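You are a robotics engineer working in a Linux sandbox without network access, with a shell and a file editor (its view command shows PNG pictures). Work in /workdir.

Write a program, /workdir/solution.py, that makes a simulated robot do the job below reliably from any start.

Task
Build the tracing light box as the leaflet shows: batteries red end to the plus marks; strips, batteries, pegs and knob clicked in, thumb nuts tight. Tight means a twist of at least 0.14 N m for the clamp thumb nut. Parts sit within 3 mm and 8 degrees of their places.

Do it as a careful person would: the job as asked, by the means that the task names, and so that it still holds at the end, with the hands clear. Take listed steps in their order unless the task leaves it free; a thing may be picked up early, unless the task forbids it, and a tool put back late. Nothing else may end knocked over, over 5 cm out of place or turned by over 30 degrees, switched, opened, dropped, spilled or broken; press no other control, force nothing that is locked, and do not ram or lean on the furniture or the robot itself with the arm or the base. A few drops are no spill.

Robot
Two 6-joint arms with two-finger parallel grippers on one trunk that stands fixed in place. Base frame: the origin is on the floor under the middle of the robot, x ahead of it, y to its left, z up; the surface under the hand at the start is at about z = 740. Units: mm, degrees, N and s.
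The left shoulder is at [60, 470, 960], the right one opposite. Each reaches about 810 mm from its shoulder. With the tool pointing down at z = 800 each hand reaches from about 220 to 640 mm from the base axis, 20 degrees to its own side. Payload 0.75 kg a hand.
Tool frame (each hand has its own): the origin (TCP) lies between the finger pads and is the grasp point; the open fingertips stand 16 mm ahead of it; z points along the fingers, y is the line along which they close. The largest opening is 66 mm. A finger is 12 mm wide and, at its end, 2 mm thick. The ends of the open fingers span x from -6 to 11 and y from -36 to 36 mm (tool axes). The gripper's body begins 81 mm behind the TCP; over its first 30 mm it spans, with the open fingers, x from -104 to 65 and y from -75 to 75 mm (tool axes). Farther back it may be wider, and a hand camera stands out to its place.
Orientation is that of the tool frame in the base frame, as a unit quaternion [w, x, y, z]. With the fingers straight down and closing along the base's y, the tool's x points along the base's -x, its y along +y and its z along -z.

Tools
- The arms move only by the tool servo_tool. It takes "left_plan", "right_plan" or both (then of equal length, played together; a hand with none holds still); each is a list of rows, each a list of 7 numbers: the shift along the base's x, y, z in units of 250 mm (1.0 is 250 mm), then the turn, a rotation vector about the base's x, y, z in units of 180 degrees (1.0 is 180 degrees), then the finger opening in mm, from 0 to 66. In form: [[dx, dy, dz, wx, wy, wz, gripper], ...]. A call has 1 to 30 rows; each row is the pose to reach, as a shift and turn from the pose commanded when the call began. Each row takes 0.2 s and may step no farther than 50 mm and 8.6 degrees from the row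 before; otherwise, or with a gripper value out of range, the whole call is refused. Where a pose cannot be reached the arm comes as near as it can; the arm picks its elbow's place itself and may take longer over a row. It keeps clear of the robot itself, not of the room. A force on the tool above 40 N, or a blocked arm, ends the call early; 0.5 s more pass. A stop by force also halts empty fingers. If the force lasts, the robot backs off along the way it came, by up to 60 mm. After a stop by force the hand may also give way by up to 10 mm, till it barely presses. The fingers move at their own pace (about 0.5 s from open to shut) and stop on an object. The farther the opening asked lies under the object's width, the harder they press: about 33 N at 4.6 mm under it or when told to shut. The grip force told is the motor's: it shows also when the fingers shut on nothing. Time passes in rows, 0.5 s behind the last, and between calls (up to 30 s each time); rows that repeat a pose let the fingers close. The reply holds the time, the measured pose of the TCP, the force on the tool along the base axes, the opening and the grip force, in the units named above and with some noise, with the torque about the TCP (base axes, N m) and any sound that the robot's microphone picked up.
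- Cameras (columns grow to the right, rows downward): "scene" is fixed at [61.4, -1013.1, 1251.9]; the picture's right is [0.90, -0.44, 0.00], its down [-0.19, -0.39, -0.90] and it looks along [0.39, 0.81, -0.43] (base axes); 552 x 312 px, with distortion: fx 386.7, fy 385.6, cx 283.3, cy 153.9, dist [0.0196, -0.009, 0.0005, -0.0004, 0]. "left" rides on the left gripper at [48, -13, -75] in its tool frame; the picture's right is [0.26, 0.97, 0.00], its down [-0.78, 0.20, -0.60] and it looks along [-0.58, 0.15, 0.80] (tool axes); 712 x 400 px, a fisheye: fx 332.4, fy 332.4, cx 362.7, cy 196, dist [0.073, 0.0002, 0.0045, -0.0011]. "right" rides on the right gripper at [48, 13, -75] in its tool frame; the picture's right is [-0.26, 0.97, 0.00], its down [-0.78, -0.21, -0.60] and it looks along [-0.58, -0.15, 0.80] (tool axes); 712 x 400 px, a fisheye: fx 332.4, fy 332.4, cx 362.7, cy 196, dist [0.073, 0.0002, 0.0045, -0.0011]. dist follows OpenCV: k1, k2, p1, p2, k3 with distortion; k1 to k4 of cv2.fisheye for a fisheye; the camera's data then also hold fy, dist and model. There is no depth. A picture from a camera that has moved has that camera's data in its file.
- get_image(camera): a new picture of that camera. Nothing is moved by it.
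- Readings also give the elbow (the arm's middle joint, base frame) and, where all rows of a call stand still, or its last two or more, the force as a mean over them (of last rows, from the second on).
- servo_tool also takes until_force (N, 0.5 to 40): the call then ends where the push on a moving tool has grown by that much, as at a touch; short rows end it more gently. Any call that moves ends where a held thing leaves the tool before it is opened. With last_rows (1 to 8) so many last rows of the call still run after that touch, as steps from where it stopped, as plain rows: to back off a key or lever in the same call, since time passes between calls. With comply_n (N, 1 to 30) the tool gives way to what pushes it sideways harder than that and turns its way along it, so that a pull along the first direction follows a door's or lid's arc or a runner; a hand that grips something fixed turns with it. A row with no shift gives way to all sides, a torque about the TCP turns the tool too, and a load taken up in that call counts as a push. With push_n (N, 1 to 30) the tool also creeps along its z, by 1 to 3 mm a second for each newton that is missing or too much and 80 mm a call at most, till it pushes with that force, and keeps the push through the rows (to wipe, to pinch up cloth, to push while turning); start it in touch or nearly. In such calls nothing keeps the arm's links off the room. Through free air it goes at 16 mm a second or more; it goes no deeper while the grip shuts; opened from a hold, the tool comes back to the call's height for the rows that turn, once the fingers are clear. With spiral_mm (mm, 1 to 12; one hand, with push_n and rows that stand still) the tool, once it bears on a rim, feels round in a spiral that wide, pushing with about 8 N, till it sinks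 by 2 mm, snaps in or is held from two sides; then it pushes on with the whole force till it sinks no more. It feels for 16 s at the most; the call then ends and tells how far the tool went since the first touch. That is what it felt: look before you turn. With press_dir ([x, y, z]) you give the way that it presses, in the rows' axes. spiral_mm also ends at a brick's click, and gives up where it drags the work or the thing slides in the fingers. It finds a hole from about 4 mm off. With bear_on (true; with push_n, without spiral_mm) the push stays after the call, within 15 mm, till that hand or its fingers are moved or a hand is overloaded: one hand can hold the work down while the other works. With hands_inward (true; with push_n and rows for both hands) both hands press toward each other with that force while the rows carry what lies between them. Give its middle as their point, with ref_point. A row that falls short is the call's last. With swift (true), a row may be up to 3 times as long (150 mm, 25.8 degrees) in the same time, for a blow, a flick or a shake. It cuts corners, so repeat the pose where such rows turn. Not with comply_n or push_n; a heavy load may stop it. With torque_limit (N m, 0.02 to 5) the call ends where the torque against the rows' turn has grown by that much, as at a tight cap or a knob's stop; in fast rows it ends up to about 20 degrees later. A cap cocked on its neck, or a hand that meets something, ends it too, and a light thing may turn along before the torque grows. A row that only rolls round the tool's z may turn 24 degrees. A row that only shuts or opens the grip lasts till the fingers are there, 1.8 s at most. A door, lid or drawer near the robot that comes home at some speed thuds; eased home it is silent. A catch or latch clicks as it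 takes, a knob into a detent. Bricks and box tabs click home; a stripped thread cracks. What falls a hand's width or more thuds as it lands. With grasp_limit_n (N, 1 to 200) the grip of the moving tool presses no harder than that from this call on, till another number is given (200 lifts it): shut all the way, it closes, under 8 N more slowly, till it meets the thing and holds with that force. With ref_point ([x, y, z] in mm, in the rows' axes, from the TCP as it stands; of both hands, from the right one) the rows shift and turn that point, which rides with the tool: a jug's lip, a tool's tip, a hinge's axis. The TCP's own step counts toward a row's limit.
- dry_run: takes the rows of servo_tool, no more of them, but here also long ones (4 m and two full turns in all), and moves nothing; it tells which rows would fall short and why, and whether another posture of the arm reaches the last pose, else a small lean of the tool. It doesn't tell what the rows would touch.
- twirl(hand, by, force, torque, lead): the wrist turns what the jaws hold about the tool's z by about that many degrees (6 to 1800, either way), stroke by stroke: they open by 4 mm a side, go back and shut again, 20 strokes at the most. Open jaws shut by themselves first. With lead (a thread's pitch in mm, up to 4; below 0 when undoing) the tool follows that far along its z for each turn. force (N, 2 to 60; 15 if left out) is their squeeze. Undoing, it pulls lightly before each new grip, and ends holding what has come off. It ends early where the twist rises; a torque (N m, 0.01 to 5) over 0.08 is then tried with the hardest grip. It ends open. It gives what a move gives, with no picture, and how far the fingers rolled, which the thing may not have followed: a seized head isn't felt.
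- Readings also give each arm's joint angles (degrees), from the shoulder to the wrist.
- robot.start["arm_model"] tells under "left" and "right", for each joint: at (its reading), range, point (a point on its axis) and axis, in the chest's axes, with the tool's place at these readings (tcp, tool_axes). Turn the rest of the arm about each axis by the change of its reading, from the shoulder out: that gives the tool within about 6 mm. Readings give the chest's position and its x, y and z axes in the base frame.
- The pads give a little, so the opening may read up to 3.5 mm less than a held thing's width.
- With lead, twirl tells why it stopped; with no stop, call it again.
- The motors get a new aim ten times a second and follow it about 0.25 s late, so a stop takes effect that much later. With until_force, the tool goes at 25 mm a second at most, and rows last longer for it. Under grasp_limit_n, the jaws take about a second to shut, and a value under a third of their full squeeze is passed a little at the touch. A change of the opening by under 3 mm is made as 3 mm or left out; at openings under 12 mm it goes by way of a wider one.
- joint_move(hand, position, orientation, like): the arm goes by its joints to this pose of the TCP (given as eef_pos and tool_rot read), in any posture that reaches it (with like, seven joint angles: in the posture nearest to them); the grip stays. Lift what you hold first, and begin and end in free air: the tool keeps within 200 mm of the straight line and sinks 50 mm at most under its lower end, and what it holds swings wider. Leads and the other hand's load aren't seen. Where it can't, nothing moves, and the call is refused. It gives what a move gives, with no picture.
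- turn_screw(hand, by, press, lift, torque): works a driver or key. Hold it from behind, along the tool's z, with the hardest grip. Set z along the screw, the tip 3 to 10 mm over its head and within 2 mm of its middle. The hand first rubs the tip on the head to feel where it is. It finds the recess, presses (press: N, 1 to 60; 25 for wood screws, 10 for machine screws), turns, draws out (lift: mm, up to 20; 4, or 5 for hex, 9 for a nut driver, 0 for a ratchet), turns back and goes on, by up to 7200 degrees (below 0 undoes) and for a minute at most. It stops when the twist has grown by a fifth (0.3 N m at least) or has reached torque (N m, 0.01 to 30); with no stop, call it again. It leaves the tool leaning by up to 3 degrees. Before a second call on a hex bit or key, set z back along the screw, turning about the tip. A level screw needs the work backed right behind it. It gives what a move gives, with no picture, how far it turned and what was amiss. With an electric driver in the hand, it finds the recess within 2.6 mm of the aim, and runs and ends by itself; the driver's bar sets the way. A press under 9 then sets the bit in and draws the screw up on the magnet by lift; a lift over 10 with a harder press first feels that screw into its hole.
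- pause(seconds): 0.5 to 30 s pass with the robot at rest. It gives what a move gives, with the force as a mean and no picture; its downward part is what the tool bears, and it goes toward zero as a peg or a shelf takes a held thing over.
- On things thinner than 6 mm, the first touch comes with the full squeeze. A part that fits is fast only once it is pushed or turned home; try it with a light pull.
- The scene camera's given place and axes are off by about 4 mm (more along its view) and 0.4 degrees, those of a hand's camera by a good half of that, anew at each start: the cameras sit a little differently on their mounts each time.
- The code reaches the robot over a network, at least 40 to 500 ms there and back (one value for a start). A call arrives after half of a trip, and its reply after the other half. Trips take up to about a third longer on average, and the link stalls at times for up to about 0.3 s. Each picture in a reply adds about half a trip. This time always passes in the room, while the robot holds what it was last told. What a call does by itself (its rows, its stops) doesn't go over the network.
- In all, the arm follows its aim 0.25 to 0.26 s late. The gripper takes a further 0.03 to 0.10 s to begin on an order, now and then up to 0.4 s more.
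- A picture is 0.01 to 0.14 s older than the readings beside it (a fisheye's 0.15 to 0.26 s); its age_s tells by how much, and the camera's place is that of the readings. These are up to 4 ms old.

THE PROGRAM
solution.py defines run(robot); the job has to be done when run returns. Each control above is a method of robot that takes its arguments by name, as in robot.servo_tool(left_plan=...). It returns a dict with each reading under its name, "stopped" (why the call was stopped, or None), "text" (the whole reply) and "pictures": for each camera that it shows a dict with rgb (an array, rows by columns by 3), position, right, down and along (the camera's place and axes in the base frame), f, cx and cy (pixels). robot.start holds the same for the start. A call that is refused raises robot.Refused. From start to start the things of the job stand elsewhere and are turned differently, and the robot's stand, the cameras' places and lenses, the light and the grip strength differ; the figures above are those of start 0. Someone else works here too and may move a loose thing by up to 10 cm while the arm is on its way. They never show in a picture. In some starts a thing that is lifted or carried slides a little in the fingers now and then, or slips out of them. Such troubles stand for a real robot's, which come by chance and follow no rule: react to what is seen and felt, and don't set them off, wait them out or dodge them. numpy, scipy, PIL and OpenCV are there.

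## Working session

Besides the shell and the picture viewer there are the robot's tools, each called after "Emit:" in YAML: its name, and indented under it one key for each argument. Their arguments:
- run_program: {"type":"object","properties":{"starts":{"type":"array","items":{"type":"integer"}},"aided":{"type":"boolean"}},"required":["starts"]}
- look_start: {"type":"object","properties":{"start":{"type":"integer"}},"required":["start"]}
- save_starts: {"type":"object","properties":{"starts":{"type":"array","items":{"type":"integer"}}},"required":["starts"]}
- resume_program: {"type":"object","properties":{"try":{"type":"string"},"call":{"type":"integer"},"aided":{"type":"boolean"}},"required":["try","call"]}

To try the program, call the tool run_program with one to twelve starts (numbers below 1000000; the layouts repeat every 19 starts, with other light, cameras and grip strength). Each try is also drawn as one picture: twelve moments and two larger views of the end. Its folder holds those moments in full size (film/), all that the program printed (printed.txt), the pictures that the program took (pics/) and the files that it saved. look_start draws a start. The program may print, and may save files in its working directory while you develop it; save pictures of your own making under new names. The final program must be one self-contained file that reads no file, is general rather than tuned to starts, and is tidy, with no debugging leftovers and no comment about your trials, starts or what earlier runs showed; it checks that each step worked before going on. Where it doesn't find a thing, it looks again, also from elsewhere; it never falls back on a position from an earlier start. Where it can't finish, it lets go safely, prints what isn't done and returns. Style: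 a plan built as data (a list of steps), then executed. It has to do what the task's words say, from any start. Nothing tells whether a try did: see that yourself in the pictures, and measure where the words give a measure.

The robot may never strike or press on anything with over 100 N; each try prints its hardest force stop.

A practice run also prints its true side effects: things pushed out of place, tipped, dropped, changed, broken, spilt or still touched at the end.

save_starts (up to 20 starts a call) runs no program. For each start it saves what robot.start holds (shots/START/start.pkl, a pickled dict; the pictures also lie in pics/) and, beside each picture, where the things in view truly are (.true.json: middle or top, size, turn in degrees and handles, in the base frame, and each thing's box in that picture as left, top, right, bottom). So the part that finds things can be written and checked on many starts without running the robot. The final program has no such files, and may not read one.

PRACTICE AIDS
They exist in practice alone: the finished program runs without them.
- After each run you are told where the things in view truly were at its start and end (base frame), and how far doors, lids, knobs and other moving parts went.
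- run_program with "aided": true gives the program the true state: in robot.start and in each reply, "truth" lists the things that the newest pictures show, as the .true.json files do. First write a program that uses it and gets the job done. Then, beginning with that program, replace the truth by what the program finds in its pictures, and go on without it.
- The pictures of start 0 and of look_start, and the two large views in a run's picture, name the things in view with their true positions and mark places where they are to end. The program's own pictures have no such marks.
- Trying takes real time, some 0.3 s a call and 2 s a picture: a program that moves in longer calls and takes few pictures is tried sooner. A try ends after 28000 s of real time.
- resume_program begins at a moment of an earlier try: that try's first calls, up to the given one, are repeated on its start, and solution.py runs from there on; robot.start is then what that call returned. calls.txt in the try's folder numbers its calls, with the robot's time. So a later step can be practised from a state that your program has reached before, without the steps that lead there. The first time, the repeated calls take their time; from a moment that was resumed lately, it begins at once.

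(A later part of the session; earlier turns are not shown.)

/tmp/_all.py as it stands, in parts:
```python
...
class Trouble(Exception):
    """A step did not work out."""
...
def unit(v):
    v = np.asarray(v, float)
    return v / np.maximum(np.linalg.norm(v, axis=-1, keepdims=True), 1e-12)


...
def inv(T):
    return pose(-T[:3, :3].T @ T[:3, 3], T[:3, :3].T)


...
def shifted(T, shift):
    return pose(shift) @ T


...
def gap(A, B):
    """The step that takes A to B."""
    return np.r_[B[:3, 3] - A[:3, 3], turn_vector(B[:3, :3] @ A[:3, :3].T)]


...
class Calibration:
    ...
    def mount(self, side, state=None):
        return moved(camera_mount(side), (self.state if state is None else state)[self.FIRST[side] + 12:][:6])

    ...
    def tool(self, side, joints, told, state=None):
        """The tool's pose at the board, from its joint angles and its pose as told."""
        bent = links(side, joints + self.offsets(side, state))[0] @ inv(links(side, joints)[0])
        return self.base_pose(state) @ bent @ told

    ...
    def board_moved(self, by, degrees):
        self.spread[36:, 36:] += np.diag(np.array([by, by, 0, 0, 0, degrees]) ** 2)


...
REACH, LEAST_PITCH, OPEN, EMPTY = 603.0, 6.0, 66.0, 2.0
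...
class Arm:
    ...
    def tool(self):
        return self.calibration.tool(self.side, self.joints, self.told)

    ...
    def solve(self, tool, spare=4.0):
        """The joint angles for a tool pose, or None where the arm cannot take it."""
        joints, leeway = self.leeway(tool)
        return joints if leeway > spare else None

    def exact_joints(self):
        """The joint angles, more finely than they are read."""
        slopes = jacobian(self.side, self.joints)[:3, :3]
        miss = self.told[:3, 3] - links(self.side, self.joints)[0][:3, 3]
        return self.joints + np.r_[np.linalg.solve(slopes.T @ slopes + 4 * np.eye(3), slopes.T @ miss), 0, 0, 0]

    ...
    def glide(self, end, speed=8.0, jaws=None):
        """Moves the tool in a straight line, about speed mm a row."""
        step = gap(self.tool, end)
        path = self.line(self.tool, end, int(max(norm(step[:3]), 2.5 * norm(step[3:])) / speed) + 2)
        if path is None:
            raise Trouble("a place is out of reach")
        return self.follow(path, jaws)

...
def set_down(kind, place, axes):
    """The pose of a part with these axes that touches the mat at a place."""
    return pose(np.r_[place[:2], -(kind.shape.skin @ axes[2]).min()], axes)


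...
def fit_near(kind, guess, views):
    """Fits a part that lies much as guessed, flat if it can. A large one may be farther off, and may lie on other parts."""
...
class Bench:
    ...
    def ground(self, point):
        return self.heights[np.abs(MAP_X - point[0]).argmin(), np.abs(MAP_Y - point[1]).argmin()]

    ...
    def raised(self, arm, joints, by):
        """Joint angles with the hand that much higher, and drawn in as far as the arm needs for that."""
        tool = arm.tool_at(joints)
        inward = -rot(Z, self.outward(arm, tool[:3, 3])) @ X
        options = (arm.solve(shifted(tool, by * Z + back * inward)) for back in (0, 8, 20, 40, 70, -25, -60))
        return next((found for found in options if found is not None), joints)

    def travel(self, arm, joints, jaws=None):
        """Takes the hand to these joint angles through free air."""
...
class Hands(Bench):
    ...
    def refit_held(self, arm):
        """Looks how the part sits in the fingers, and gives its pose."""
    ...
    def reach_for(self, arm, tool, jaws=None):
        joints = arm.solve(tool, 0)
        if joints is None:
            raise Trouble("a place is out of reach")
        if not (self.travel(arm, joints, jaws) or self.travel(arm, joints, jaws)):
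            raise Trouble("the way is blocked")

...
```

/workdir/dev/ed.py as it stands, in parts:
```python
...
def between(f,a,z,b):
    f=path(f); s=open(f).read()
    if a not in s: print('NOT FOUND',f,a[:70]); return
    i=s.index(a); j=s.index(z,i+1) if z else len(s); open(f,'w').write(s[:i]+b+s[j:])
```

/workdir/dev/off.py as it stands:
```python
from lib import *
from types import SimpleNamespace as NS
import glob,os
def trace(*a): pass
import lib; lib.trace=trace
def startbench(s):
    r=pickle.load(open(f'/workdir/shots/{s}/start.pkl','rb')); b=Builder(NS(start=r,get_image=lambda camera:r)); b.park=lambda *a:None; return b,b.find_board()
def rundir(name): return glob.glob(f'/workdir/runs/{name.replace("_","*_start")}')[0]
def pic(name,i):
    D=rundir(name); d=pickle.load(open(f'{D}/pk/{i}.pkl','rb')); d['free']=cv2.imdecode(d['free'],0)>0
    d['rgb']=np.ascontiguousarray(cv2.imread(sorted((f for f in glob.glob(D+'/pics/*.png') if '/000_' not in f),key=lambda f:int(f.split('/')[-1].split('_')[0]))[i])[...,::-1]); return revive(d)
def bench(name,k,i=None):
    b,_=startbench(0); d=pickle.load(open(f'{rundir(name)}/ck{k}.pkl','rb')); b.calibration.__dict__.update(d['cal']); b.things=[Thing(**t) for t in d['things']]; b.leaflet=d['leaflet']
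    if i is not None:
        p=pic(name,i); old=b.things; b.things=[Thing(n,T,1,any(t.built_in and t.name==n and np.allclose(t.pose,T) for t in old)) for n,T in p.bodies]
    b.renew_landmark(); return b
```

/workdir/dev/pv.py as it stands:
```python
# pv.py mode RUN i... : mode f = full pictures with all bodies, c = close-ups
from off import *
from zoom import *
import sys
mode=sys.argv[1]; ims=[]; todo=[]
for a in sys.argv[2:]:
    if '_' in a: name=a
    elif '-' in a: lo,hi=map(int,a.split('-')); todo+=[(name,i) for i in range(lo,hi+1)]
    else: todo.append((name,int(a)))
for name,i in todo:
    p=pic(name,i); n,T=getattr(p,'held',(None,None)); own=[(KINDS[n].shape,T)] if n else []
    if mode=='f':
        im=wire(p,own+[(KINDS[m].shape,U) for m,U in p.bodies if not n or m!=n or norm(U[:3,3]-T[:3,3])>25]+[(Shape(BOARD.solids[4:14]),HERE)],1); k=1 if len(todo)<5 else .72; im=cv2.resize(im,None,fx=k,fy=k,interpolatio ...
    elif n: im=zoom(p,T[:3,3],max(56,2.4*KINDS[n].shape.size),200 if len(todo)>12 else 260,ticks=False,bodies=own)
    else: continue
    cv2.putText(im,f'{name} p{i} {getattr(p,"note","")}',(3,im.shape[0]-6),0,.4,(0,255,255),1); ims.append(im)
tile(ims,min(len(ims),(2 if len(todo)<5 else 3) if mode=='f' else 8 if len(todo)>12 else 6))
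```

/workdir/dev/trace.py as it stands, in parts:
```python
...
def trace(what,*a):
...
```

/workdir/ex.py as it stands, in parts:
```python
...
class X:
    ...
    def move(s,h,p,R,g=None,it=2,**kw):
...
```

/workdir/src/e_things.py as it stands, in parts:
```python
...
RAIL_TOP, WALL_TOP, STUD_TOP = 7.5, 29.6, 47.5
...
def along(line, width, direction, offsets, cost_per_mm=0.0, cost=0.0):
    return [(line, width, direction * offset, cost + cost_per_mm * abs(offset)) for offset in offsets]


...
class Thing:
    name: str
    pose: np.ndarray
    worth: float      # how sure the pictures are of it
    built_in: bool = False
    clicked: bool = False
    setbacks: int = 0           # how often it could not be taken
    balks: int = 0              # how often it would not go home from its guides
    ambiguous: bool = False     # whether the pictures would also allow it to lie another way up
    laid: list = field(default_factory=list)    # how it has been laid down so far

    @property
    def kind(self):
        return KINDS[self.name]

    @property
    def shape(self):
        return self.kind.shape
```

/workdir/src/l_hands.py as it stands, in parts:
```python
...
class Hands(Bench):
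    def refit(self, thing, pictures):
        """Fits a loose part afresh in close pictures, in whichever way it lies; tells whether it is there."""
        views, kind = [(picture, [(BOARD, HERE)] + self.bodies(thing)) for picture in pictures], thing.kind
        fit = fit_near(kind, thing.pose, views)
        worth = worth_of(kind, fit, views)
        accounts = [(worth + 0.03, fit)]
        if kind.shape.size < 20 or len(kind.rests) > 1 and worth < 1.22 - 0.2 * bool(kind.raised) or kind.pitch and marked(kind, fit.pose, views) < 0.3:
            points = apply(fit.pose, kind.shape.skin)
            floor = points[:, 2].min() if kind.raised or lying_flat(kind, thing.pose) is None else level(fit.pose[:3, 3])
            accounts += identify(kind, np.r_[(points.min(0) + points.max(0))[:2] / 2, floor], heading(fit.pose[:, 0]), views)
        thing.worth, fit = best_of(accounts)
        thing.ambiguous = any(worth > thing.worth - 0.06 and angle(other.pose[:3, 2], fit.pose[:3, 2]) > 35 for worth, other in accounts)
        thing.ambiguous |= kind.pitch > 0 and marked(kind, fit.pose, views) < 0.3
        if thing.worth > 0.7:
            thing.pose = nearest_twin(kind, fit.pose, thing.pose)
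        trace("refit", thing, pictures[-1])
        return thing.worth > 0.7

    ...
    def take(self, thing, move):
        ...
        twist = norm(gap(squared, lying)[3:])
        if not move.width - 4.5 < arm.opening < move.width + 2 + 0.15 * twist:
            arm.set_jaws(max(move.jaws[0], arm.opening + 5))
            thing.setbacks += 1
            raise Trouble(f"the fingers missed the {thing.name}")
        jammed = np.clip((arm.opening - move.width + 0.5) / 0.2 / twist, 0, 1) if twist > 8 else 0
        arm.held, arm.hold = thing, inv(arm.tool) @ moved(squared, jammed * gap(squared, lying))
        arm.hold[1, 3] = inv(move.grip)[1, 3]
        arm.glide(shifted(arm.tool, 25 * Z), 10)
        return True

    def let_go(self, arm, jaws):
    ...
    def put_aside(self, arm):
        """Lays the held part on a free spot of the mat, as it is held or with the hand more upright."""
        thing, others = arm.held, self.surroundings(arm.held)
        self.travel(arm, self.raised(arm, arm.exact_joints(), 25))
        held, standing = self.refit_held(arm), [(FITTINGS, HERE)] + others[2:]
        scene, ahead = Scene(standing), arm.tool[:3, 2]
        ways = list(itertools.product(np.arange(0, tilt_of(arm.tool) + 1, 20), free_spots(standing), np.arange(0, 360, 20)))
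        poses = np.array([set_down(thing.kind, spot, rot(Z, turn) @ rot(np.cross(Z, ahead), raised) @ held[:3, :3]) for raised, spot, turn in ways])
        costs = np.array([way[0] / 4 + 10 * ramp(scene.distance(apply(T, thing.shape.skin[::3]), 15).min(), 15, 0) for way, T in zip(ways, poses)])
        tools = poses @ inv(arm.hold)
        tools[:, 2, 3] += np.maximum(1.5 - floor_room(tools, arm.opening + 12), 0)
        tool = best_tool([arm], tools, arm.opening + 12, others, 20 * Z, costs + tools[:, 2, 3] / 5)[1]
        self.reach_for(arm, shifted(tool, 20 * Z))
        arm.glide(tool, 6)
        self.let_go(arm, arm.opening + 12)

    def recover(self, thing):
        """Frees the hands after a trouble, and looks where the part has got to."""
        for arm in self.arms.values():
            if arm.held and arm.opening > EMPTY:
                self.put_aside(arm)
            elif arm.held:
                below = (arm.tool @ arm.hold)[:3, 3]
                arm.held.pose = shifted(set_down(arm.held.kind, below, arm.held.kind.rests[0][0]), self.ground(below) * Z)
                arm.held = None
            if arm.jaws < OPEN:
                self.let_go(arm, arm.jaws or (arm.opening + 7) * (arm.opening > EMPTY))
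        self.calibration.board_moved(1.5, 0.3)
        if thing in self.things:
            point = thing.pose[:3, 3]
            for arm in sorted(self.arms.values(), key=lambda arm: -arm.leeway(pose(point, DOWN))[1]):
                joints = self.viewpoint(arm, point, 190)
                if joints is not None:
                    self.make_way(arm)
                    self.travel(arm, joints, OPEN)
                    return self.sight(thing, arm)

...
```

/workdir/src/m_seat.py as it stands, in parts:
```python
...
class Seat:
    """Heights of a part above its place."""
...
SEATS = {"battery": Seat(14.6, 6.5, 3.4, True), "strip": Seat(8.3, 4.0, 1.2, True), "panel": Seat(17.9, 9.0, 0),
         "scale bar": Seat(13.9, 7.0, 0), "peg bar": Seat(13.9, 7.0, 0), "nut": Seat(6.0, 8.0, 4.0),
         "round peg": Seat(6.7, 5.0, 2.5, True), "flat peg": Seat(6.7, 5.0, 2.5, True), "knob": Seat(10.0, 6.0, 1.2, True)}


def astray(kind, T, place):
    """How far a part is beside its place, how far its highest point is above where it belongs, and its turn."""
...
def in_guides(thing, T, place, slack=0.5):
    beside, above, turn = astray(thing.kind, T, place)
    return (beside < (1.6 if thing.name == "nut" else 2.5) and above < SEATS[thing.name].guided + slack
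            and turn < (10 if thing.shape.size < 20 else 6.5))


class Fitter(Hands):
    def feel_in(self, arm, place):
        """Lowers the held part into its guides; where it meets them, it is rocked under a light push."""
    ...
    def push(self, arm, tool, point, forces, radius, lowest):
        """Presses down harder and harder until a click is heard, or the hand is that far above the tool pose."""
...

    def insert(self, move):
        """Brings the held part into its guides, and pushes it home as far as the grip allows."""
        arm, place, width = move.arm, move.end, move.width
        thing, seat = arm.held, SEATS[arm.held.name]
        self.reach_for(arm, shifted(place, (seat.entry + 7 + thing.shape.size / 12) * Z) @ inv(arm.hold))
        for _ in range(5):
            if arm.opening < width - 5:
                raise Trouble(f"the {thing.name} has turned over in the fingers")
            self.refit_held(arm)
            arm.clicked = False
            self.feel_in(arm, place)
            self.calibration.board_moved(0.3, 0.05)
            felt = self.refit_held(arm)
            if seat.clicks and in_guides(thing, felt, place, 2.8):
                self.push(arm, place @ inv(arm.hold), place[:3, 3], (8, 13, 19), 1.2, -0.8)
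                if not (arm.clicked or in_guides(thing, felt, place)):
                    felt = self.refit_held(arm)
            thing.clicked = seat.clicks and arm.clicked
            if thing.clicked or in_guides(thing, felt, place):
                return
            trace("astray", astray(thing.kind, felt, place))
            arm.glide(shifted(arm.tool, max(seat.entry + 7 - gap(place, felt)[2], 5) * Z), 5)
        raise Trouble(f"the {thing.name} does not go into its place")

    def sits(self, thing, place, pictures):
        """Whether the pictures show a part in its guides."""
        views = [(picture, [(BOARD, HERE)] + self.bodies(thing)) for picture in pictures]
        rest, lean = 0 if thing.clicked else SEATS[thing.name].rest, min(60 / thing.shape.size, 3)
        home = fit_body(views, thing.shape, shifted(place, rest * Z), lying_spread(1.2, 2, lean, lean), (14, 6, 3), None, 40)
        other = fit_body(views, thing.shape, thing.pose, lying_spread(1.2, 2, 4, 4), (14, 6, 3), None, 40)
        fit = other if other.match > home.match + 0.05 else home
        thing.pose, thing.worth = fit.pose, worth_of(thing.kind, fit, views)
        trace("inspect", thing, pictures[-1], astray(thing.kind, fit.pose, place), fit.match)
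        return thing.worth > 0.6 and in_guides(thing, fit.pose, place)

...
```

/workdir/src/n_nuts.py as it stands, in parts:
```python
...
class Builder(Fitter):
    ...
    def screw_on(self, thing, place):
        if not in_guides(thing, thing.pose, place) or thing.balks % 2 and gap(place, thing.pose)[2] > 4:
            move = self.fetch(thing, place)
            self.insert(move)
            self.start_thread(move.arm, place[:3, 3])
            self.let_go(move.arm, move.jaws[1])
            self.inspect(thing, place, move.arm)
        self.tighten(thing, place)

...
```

```bash
cd /workdir && cat > /tmp/e.py <<'EOF'
from dev.ed import *
sub('src/l_hands.py','''        fit = fit_near(kind, thing.pose, views)
''','''        fit = fit_near(kind, thing.pose, views)
        for _ in range(2 * (kind.shape.size > 60)):
            fit = fit_near(kind, fit.pose, views)
''')
sub('src/l_hands.py','''        arm.glide(shifted(arm.tool, 25 * Z), 10)
        return True
''','''        self.lift(arm, 25, 10)
        return True

    def lift(self, arm, by, speed):
        """Lifts the held part. A nut over the box is first tried with a light pull, lest it take the box along."""
        start, thing = arm.tool, arm.held
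        if thing.name == "nut" and (start @ arm.hold)[2, 3] > STUD_TOP - 5:
            arm.glide(shifted(start, 10 * Z), 5)
            thing.clicked = arm.tool[2, 3] - start[2, 3] < 4
            trace("pull", arm.tool[2, 3] - start[2, 3])
            if thing.clicked:
                arm.glide(start, 5)
                raise Trouble("the nut's thread has caught")
        arm.glide(shifted(start, by * Z), speed)
''')
sub('src/l_hands.py','''        self.travel(arm, self.raised(arm, arm.exact_joints(), 25))
''','''        if arm.solve(shifted(arm.tool, 10 * Z), -3) is not None:
            self.lift(arm, 10, 5)
        self.travel(arm, self.raised(arm, arm.exact_joints(), 18))
''')
sub('src/l_hands.py','''            if arm.held and arm.opening > EMPTY:
                self.put_aside(arm)
            elif arm.held:
                below = (arm.tool @ arm.hold)[:3, 3]
                arm.held.pose = shifted(set_down(arm.held.kind, below, arm.held.kind.rests[0][0]), self.ground(below) * Z)
                arm.held = None
''','''            if arm.held and arm.opening < EMPTY:
                below = (arm.tool @ arm.hold)[:3, 3]
                arm.held.pose = shifted(set_down(arm.held.kind, below, arm.held.kind.rests[0][0]), self.ground(below) * Z)
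                arm.held = None
            elif arm.held and not arm.held.clicked:
                self.put_aside(arm)
''')
sub('src/m_seat.py','''            arm.glide(shifted(arm.tool, max(seat.entry + 7 - gap(place, felt)[2], 5) * Z), 5)''','''            self.lift(arm, max(seat.entry + 7 - gap(place, felt)[2], 5), 5)''')
sub('src/n_nuts.py','''        if not in_guides(thing, thing.pose, place) or thing.balks % 2 and gap(place, thing.pose)[2] > 4:
''','''        beside, above, _ = astray(thing.kind, thing.pose, place)
        thing.clicked &= beside < 5
        if not thing.clicked and (not in_guides(thing, thing.pose, place) or thing.balks % 2 and above > 4):
''')
sub('src/e_things.py','''    clicked: bool = False
''','''    clicked: bool = False       # or, for a nut, caught on its thread
''')
EOF
./py /tmp/e.py; ./lg 029_58 19 19 | cut -c1-150 | head -60; ./lg 029_62 15 15 | cut -c1-170 | head -12
```

```text
2181#833 ===== 19 click in flat peg 1
2181#833 move flat peg [-151.8 60.2 4. ] t90 w1.02 left c12.0 tilt5/5 w18 j31/31 tip[-1. 0. -0.1] LAY[-72. 303.] t90 lean0 on10
2194#836 refit flat peg [-151.3 60.4 3.5] t89 w1.32 p201 m0.71
2199#838 miss [0.8 0.5 0.4]
2206#842 held 0.53 [0. 0. -0.2 -0. -1.8 -0.1] p202 m0.76 o 17.0
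2215#848 refit flat peg [-70.7 303.9 3.5] t90 w1.29 p203 m0.76
2215#848 move flat peg [-70.7 303.9 3.5] t90 w1.29 left c9.8 tilt50/40 w18 j31/31 tip[1.3 0. 1.5]
2220#850 refit flat peg [-70.7 303.9 3.5] t90 w0.57 p204 m0.77
2220#850 relocate flat peg [-70.7 303.9 3.5] t90 w0.57 p204 m0.77 False
2225#852 refit flat peg [-71. 303.7 4.1] t90 w0.72 p205 m0.75
2234#855 refit flat peg [-71. 303.6 4.1] t90 w0.90 p206 m0.66
2240#857 refit flat peg [-71. 303.6 4. ] t90 w1.03 p207 m0.73
2251#860 miss [1. -0.7 -0.3]
2261#864 held 0.69 [-0.7 0.1 1. 0. -2.1 -0.1] p208 m0.71 o 17.0
2266#866 feel 0 [-0.2 -0.2 6.9] F2 17.0
2271#867 feel 3 [-1.5 0. 5.9] F1 17.0
2277#868 feel 4 [0.2 0.8 5.7] F3 17.0
2283#869 feel 5 [-0.2 -0.6 5.8] F3 17.0
2283#870 held 0.56 [0.3 0.1 -1. 0. 8.9 0.4] SLID p209 m0.70 o 17.0
2288#871 push 8 [-1.6 -1.9 6.3] F6 17.0
2291#872 push 13 [-1.8 -1.1 6.2] F14 17.0
2295#873 push 19 [-1.5 -0.9 6.1] F19 17.0
2295#874 held 0.49 [-0.7 0.1 0.9 0. -4.4 0. ] p210 m0.69 o 17.0
2295#874 astray [1.9 6.2 4.2]
2297#876 held 0.65 [-0.2 0.3 0.2 -0.1 -1.4 0.3] p211 m0.70 o 17.0
2302#878 feel 0 [0.2 0. 5.6] F1 17.0
2304#879 feel 0 [0.7 -0.1 5.7] F4 17.0
2310#880 feel 3 [0.5 0.2 5.5] F1 17.0
2316#881 feel 4 [-0.4 0.4 5.6] F3 17.0
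2322#882 feel 5 [-0. -0. 5.6] F3 17.0
2322#883 held 0.44 [-0. 0.2 -0. -0. 1. 0. ] p212 m0.71 o 17.0
2326#884 push 8 [0. -0. 5.6] F7 17.0
2329#885 push 13 [-0.9 0.6 5.6] F14 17.0
2333#886 push 19 [-0.7 0.9 5.6] F20 17.0
2333#887 held 0.48 [-0.2 0. 0.1 -0. 0.4 0. ] p213 m0.70 o 17.0
2333#887 astray [1. 5.6 0.8]
2336#889 held 0.55 [-0.3 0.1 0.4 -0. -0.9 -0. ] p214 m0.71 o 17.0
2340#891 feel 0 [0.1 -0.5 5.8] F2 17.0
2342#892 feel 0 [0.3 -1.6 5.5] F3 17.0
2348#893 feel 3 [-1.4 -1. 5.4] F0 17.0
2354#894 feel 4 [-1.5 -0.8 5.4] F4 17.0
2360#895 feel 5 [-0.5 -1.7 5.5] F4 17.0
2360#896 held 0.55 [0.1 0. -0.1 0. 1.8 -0. ] p215 m0.71 o 17.0
2364#897 push 8 [-1.9 -1.2 5.3] F6 17.0
2367#898 push 13 [-1.8 -1. 5.3] F11 17.0
2371#899 push 19 [-1.7 -0.8 5.2] F20 17.0
2379#905 inspect [5.2 5.5 4.7] w1.32 f0.69 p216 m0.74
2383#907 inspect [7.9 7.1 2.3] w1.28 f0.62 p217 m0.71
2392#910 inspect [8. 7.1 2.6] w1.25 f0.59 p218 m0.53
2392#910 TROUBLE the flat peg does not sit in its place
2397#912 refit flat peg [62.8 37.3 53.7] t1 w1.17 p219 m0.72
2397#912 move flat peg [62.8 37.3 53.7] t1 w1.17 left c7.6 tilt35/35 w18 j31/31 tip[0.6 0. -0.8]
2405#914 refit flat peg [62.9 37.2 53.8] t1 w1.28 p220 m0.58
2410#916 miss [-0.3 -1. 0.1]
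2416#920 held 0.60 [1. 0. 0.3 -0. 2.8 0. ] p221 m0.71 o 17.0
2420#922 feel 0 [1.3 0.2 5.7] F-1 17.0
2422#923 feel 0 [1.6 -0.1 5.1] F3 17.0
2428#924 feel 3 [1.6 0.4 5.2] F2 17.0
2434#925 feel 4 [1.6 0.6 5.2] F2 17.0
2440#926 feel 5 [1.6 0.7 4.7] F5 17.0
894#390 ===== 15 screw on thumb nut 2
894#390 move nut [-217.3 -184.5 6.1] t3 w1.10 right c4.6 tilt33/35 w20.6 j34/34 tip[0. 1.4 -0.5]
899#392 refit nut [-216.5 -185.2 3.5] t2 w1.51 p86 m0.73
905#395 > right hand out of reach, approached as far as the arm can: row 3 (row 3: the arm would meet the robot's body; short by 5.0 mm and 0.0 degrees)
908#397 miss [0.4 1.4 -0.5]
924#402 held 0.18 [0.1 -0.4 0.3 -0. 1.8 -0.1] p87 m0.73 o 20.0
928#404 feel 0 [-0. 0.3 2.4] F1 19.8
934#405 feel 3 [0.2 0.5 2.2] F0 19.8
934#406 held 0.20 [1. -0.1 -0.8 -0. 1.5 -0. ] p88 m0.73 o 19.8
934#406 first turn 14
944#413 inspect [0.7 5.2 1.3] w0.44 f0.21 p89 m0.68
957#416 inspect [0.5 5.5 4.3] w1.01 f0.40 p90 m0.65
```

```bash
cd /workdir && ./lg 029_58 19 19 | cut -c1-150 | tail -8; ./py dev/pv.py c 029_58 208 209 213 216 221 222
```

```text
2434#925 feel 4 [1.6 0.6 5.2] F2 17.0
2440#926 feel 5 [1.6 0.7 4.7] F5 17.0
2440#927 held 0.55 [0.1 -0. -0.3 0. 0.3 -0. ] p222 m0.65 o 17.0
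2444#928 push 8 [0.8 0.4 4.4] F8 17.0
2448#929 push 13 [0.8 0.6 3.1] F11 17.0
2451#930 > heard: snap
2451#930 push 19 [0.9 0.5 -0.1] F17 17.0
2459#936 inspect [0.2 0.7 3.9] w1.26 f0.63 p223 m0.64
```

View /workdir/v/a.png

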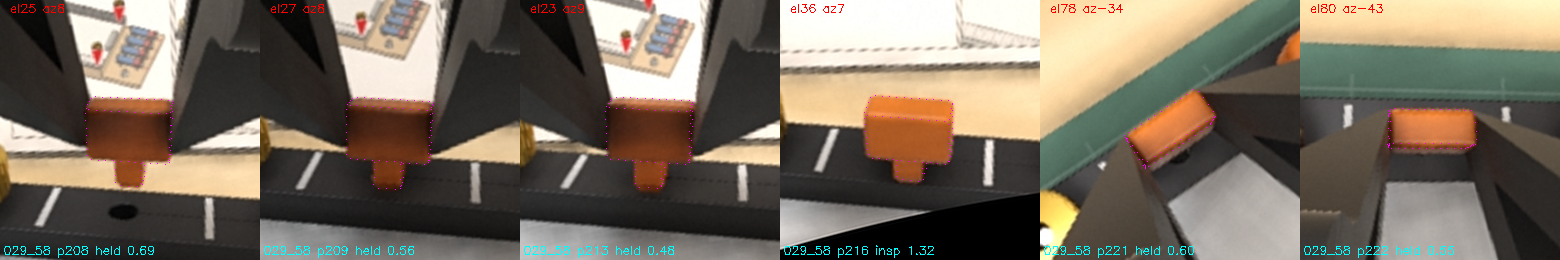

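```bash
cd /workdir && cat > /tmp/e.py <<'EOF'
from dev.ed import *
between('src/m_seat.py','    def insert(self, move):','    def sits(','''    def insert(self, move):
        """Brings the held part into its guides, and pushes it home as far as the grip allows."""
        arm, aim = move.arm, move.end
        thing, seat = arm.held, SEATS[arm.held.name]
        self.reach_for(arm, shifted(aim, (seat.entry + 7 + thing.shape.size / 12) * Z) @ inv(arm.hold))
        sight_line = (aim - arm.tool @ self.calibration.mount(arm.side))[:3, 3]
        other_aims = (shifted(move.end, by * unit(sight_line) * (1, 1, 0)) for by in itertools.cycle(DEPTH_ERRORS))
        for _ in range(5):
            if arm.opening < move.width - 5:
                raise Trouble(f"the {thing.name} has turned over in the fingers")
            self.refit_held(arm)
            arm.clicked = False
            self.feel_in(arm, aim)
            self.calibration.board_moved(0.3, 0.05)
            felt = self.refit_held(arm)
            if seat.clicks and in_guides(thing, felt, aim, 3.2):
                self.push(arm, aim @ inv(arm.hold), aim[:3, 3], (8, 13, 19), 1.2, -0.8)
                if not (arm.clicked or in_guides(thing, felt, aim)):
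                    felt = self.refit_held(arm)
            thing.clicked = seat.clicks and arm.clicked
            if thing.clicked or in_guides(thing, felt, aim) or in_guides(thing, felt, move.end):
                return
            trace("astray", astray(thing.kind, felt, aim))
            if in_guides(thing, felt, aim, np.inf):
                aim = next(other_aims)
            self.lift(arm, max(seat.entry + 7 - gap(aim, felt)[2], 5), 5)
        raise Trouble(f"the {thing.name} does not go into its place")

''')
sub('src/m_seat.py','''"round peg": Seat(6.7, 5.0, 2.5, True), "flat peg": Seat(6.7, 5.0, 2.5, True), "knob": Seat(10.0, 6.0, 1.2, True)}
''','''"round peg": Seat(6.7, 4.5, 2.5, True), "flat peg": Seat(6.7, 4.5, 2.5, True), "knob": Seat(10.0, 6.0, 1.2, True)}
DEPTH_ERRORS = (3.3, -3.3, 6.0, -6.0)    # tried along the line of sight where a part seems well placed, yet does not sink
''')
EOF
./py /tmp/e.py; ./lg 026_56 9 9 | cut -c1-150 | head -50; ./lg 029_62 17 17 | cut -c1-170 | head -24
```

```text
544#232 ===== 9 click in LED strip 4
544#232 move strip [-55.2 -378.9 6.5] t5 w1.23 right c4.6 tilt11/10 w12 j25/25 tip[0.4 0. -2.5] LAY[-128. -25.] t0 lean0 on3
551#234 refit strip [-55.7 -378.8 7.2] t1 w1.54 p52 m0.79
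556#236 miss [-0.3 -0.5 0.1]
565#240 held 0.60 [0.1 0.1 -0.4 0.2 0.3 0.3] p53 m0.67 o 11.0
575#246 refit strip [-128.1 -25.4 6.9] t5 w1.54 p54 m0.72
575#246 move strip [-128.1 -25.4 6.9] t5 w1.54 left c2.9 tilt16/15 w12 j25/25 tip[0.3 0. -1. ]
590#250 refit strip [-128.9 -25.5 7.2] t1 w1.27 p55 m0.50
597#253 miss [0.2 0.5 -1.9]
605#257 held 0.42 [-0.8 -0. 1.3 0.1 -2.2 -0.1] p56 m0.65 o 11.0
610#259 feel 0 [-0.3 0.7 6.8] F2 11.0
612#260 feel 0 [1.5 -0.8 1.8] F-1 11.0
612#261 held 0.50 [1.5 0.4 -3.1 -4.9 2.9 1.3] SLID p57 m0.66 o 11.0
612#261 astray [0.5 7.2 5.8]
615#263 held 0.46 [0.3 -0. -0.6 -0.5 0.5 0.1] p58 m0.65 o 11.0
620#265 feel 0 [2.2 0.6 10.1] F4 11.0
626#266 feel 2 [-1.3 1.1 7.4] F1 11.0
632#267 feel 2 [-1.1 0.5 6.3] F1 11.0
638#268 feel 2 [-0.5 0.1 5.6] F2 11.0
644#269 feel 2 [-0.7 0. 5. ] F3 11.0
644#270 held 0.53 [0.2 -0.1 -1. -0.1 -2.1 0.1] p59 m0.64 o 11.0
644#270 astray [0.7 6.9 1.7]
647#272 held 0.46 [-0.1 0. 0.3 -0.1 -0.2 0.1] p60 m0.64 o 11.0
651#274 feel 0 [1. 0. 9.9] F4 11.0
657#275 feel 2 [-1.2 1.5 7.3] F-1 11.0
663#276 feel 2 [-1. 0.9 5.3] F-1 11.0
669#277 feel 2 [-0.6 0.6 4.2] F-0 11.0
675#278 feel 2 [-0.1 0.5 3.3] F5 11.0
681#279 feel 2 [0. 0.3 3.2] F7 11.0
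681#280 held 0.53 [0.5 0. -0.8 -0.1 0.5 0. ] p61 m0.64 o 11.0
681#280 astray [0.8 4.7 1.5]
684#282 held 0.45 [-0.2 0. 0.3 -0.1 -0.3 -0. ] p62 m0.62 o 11.0
688#284 feel 0 [1.1 -0.1 10.2] F4 11.0
694#285 feel 2 [-2.2 2. 7. ] F-1 11.0
700#286 feel 2 [-0.7 1. 3.9] F-0 11.0
706#287 feel 2 [-0.5 0.7 3.2] F4 11.0
712#288 feel 2 [-0.3 0.6 3.2] F4 11.0
718#289 feel 2 [-0. 0.4 2.9] F7 11.0
718#290 held 0.56 [0.6 -0. -1. -0.2 1. 0.3] p63 m0.64 o 11.0
718#290 astray [0.9 5. 2. ]
721#292 held 0.44 [0.2 0. 0.7 -0.1 0.1 -0.3] p64 m0.62 o 11.0
725#294 feel 0 [1.6 1.1 9.2] F2 11.0
731#295 feel 2 [-1.7 0.7 5.7] F0 11.0
737#296 feel 2 [-1.4 0.7 4.1] F-1 11.0
743#297 feel 2 [-0.8 0.5 3.7] F2 11.0
749#298 feel 2 [-0.6 0.5 4. ] F2 11.0
756#299 feel 2 [-0.4 0. 3.5] F6 11.0
756#300 held 0.49 [0.5 -0. -0.3 -0.1 0.9 0.1] p65 m0.63 o 11.0
756#300 astray [1. 5.2 2. ]
758#301 TROUBLE the strip does not go into its place
1334#535 ===== 17 screw on thumb nut 4
1334#535 move nut [156.4 -16.5 -3.3] t0 w1.39 right c5.5 tilt35/17 w20.6 j34/28 tip[0. 1.4 -0.5] LAY[48. -289.] t0 lean18 on0
1348#538 refit nut [156.4 -16.5 -3.3] t0 w0.46 AMB p117 m0.54
1348#538 relocate nut [150.7 -12.3 -2.1] t1 w0.46 AMB p117 m0.54 True
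1348#538 refit nut [150.7 -12.3 -2.1] t1 w0.66 p117 m0.54
1360#541 refit nut [150.8 -12.2 -2.5] t0 w0.93 p118 m0.69
1365#543 refit nut [150.8 -12.2 -2.6] t1 w1.13 p119 m0.75
1365#543 move nut [150.8 -12.2 -2.6] t1 w1.13 right c5.4 tilt31/12 w20.6 j34/28 tip[0. 2. -2.] LAY[48. -289.] t0 lean18 on0
1374#545 refit nut [151.2 -12.3 -2.5] t1 w0.85 p120 m0.54
1381#547 refit nut [151.2 -12.2 -3.6] t1 w1.20 p121 m0.75
1392#550 miss [-0.4 0.1 -0.9]
1405#555 held 0.38 [0.5 -0.1 0.8 0. 2. 0. ] p122 m0.68 o 18.5
1417#562 refit nut [50.9 -288.5 5.8] t1 w1.54 AMB p123 m0.71
1423#564 refit nut [50.8 -288.2 6.4] t0 w1.31 p124 m0.64
1423#564 move nut [50.8 -288.2 6.4] t0 w1.31 right c0.4 tilt10/10 w20.6 j34/34 tip[0. -0.7 -2.4]
1428#566 refit nut [50.7 -288.2 6.1] t1 w1.57 p125 m0.69
1433#568 miss [-0.3 0.6 -0.9]
1441#572 held 0.51 [-0.7 -0.3 0.8 0. -1. -0. ] p126 m0.67 o 19.8
1446#574 feel 0 [0.8 -0.2 4.7] F0 18.5
1452#575 feel 3 [0.7 -0.2 4.5] F2 18.5
1452#576 held 0.51 [-0.5 0. 0.6 0. -2.3 -0. ] p127 m0.66 o 18.5
1452#576 first turn 112
1465#583 inspect [1.5 4.3 2.3] w1.48 f0.54 p128 m0.59
1465#583 strokes left 0 69.0 -171.0
```

```bash
cd /workdir && wc -l src/*.py && python build.py 0-23 && python -m pyflakes solution.py 2>&1 | head; cat build.py
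```

```text
    94 src/a_base.py
   136 src/b_shape.py
   113 src/c_arm.py
   209 src/d_see.py
   142 src/e_things.py
   124 src/f_rig.py
   181 src/g_arm.py
   354 src/i_find.py
   314 src/j_plan.py
   195 src/k_world.py
   305 src/l_hands.py
   152 src/m_seat.py
   186 src/n_nuts.py
    66 src/p_plan.py
  2571 total
python3.13: No module named pyflakes
import glob,sys,re
def source(strip=False):
    s='\n\n'.join(open(f).read().rstrip()+'\n' for f in sorted(glob.glob('/workdir/src/*.py')))
    return re.sub(r'(?m)^ *trace\(.*\n','',s) if strip else s
if __name__=='__main__':
    # build.py final | build.py LAST [RUN STEP]
    a=sys.argv[1:]
    if a[0]=='final': s=source(True)
    else:
        s=source()+f'\n\nSTEPS={[k for p in a[0].split(",") for k in range(int(p.split("-")[0]),int(p.split("-")[-1])+1)]}\nRESUME={(a[1],int(a[2])) if len(a)>2 else None}\n'+open('/workdir/dev/trace.py').read()
        if len(a)>2:
            import pickle; print('resume at call',pickle.load(open(f'/workdir/runs/{a[1]}/ck{a[2]}.pkl','rb'))['n'])
    open('/workdir/solution.py','w').write(s)
    compile(s,'solution.py','exec')
```

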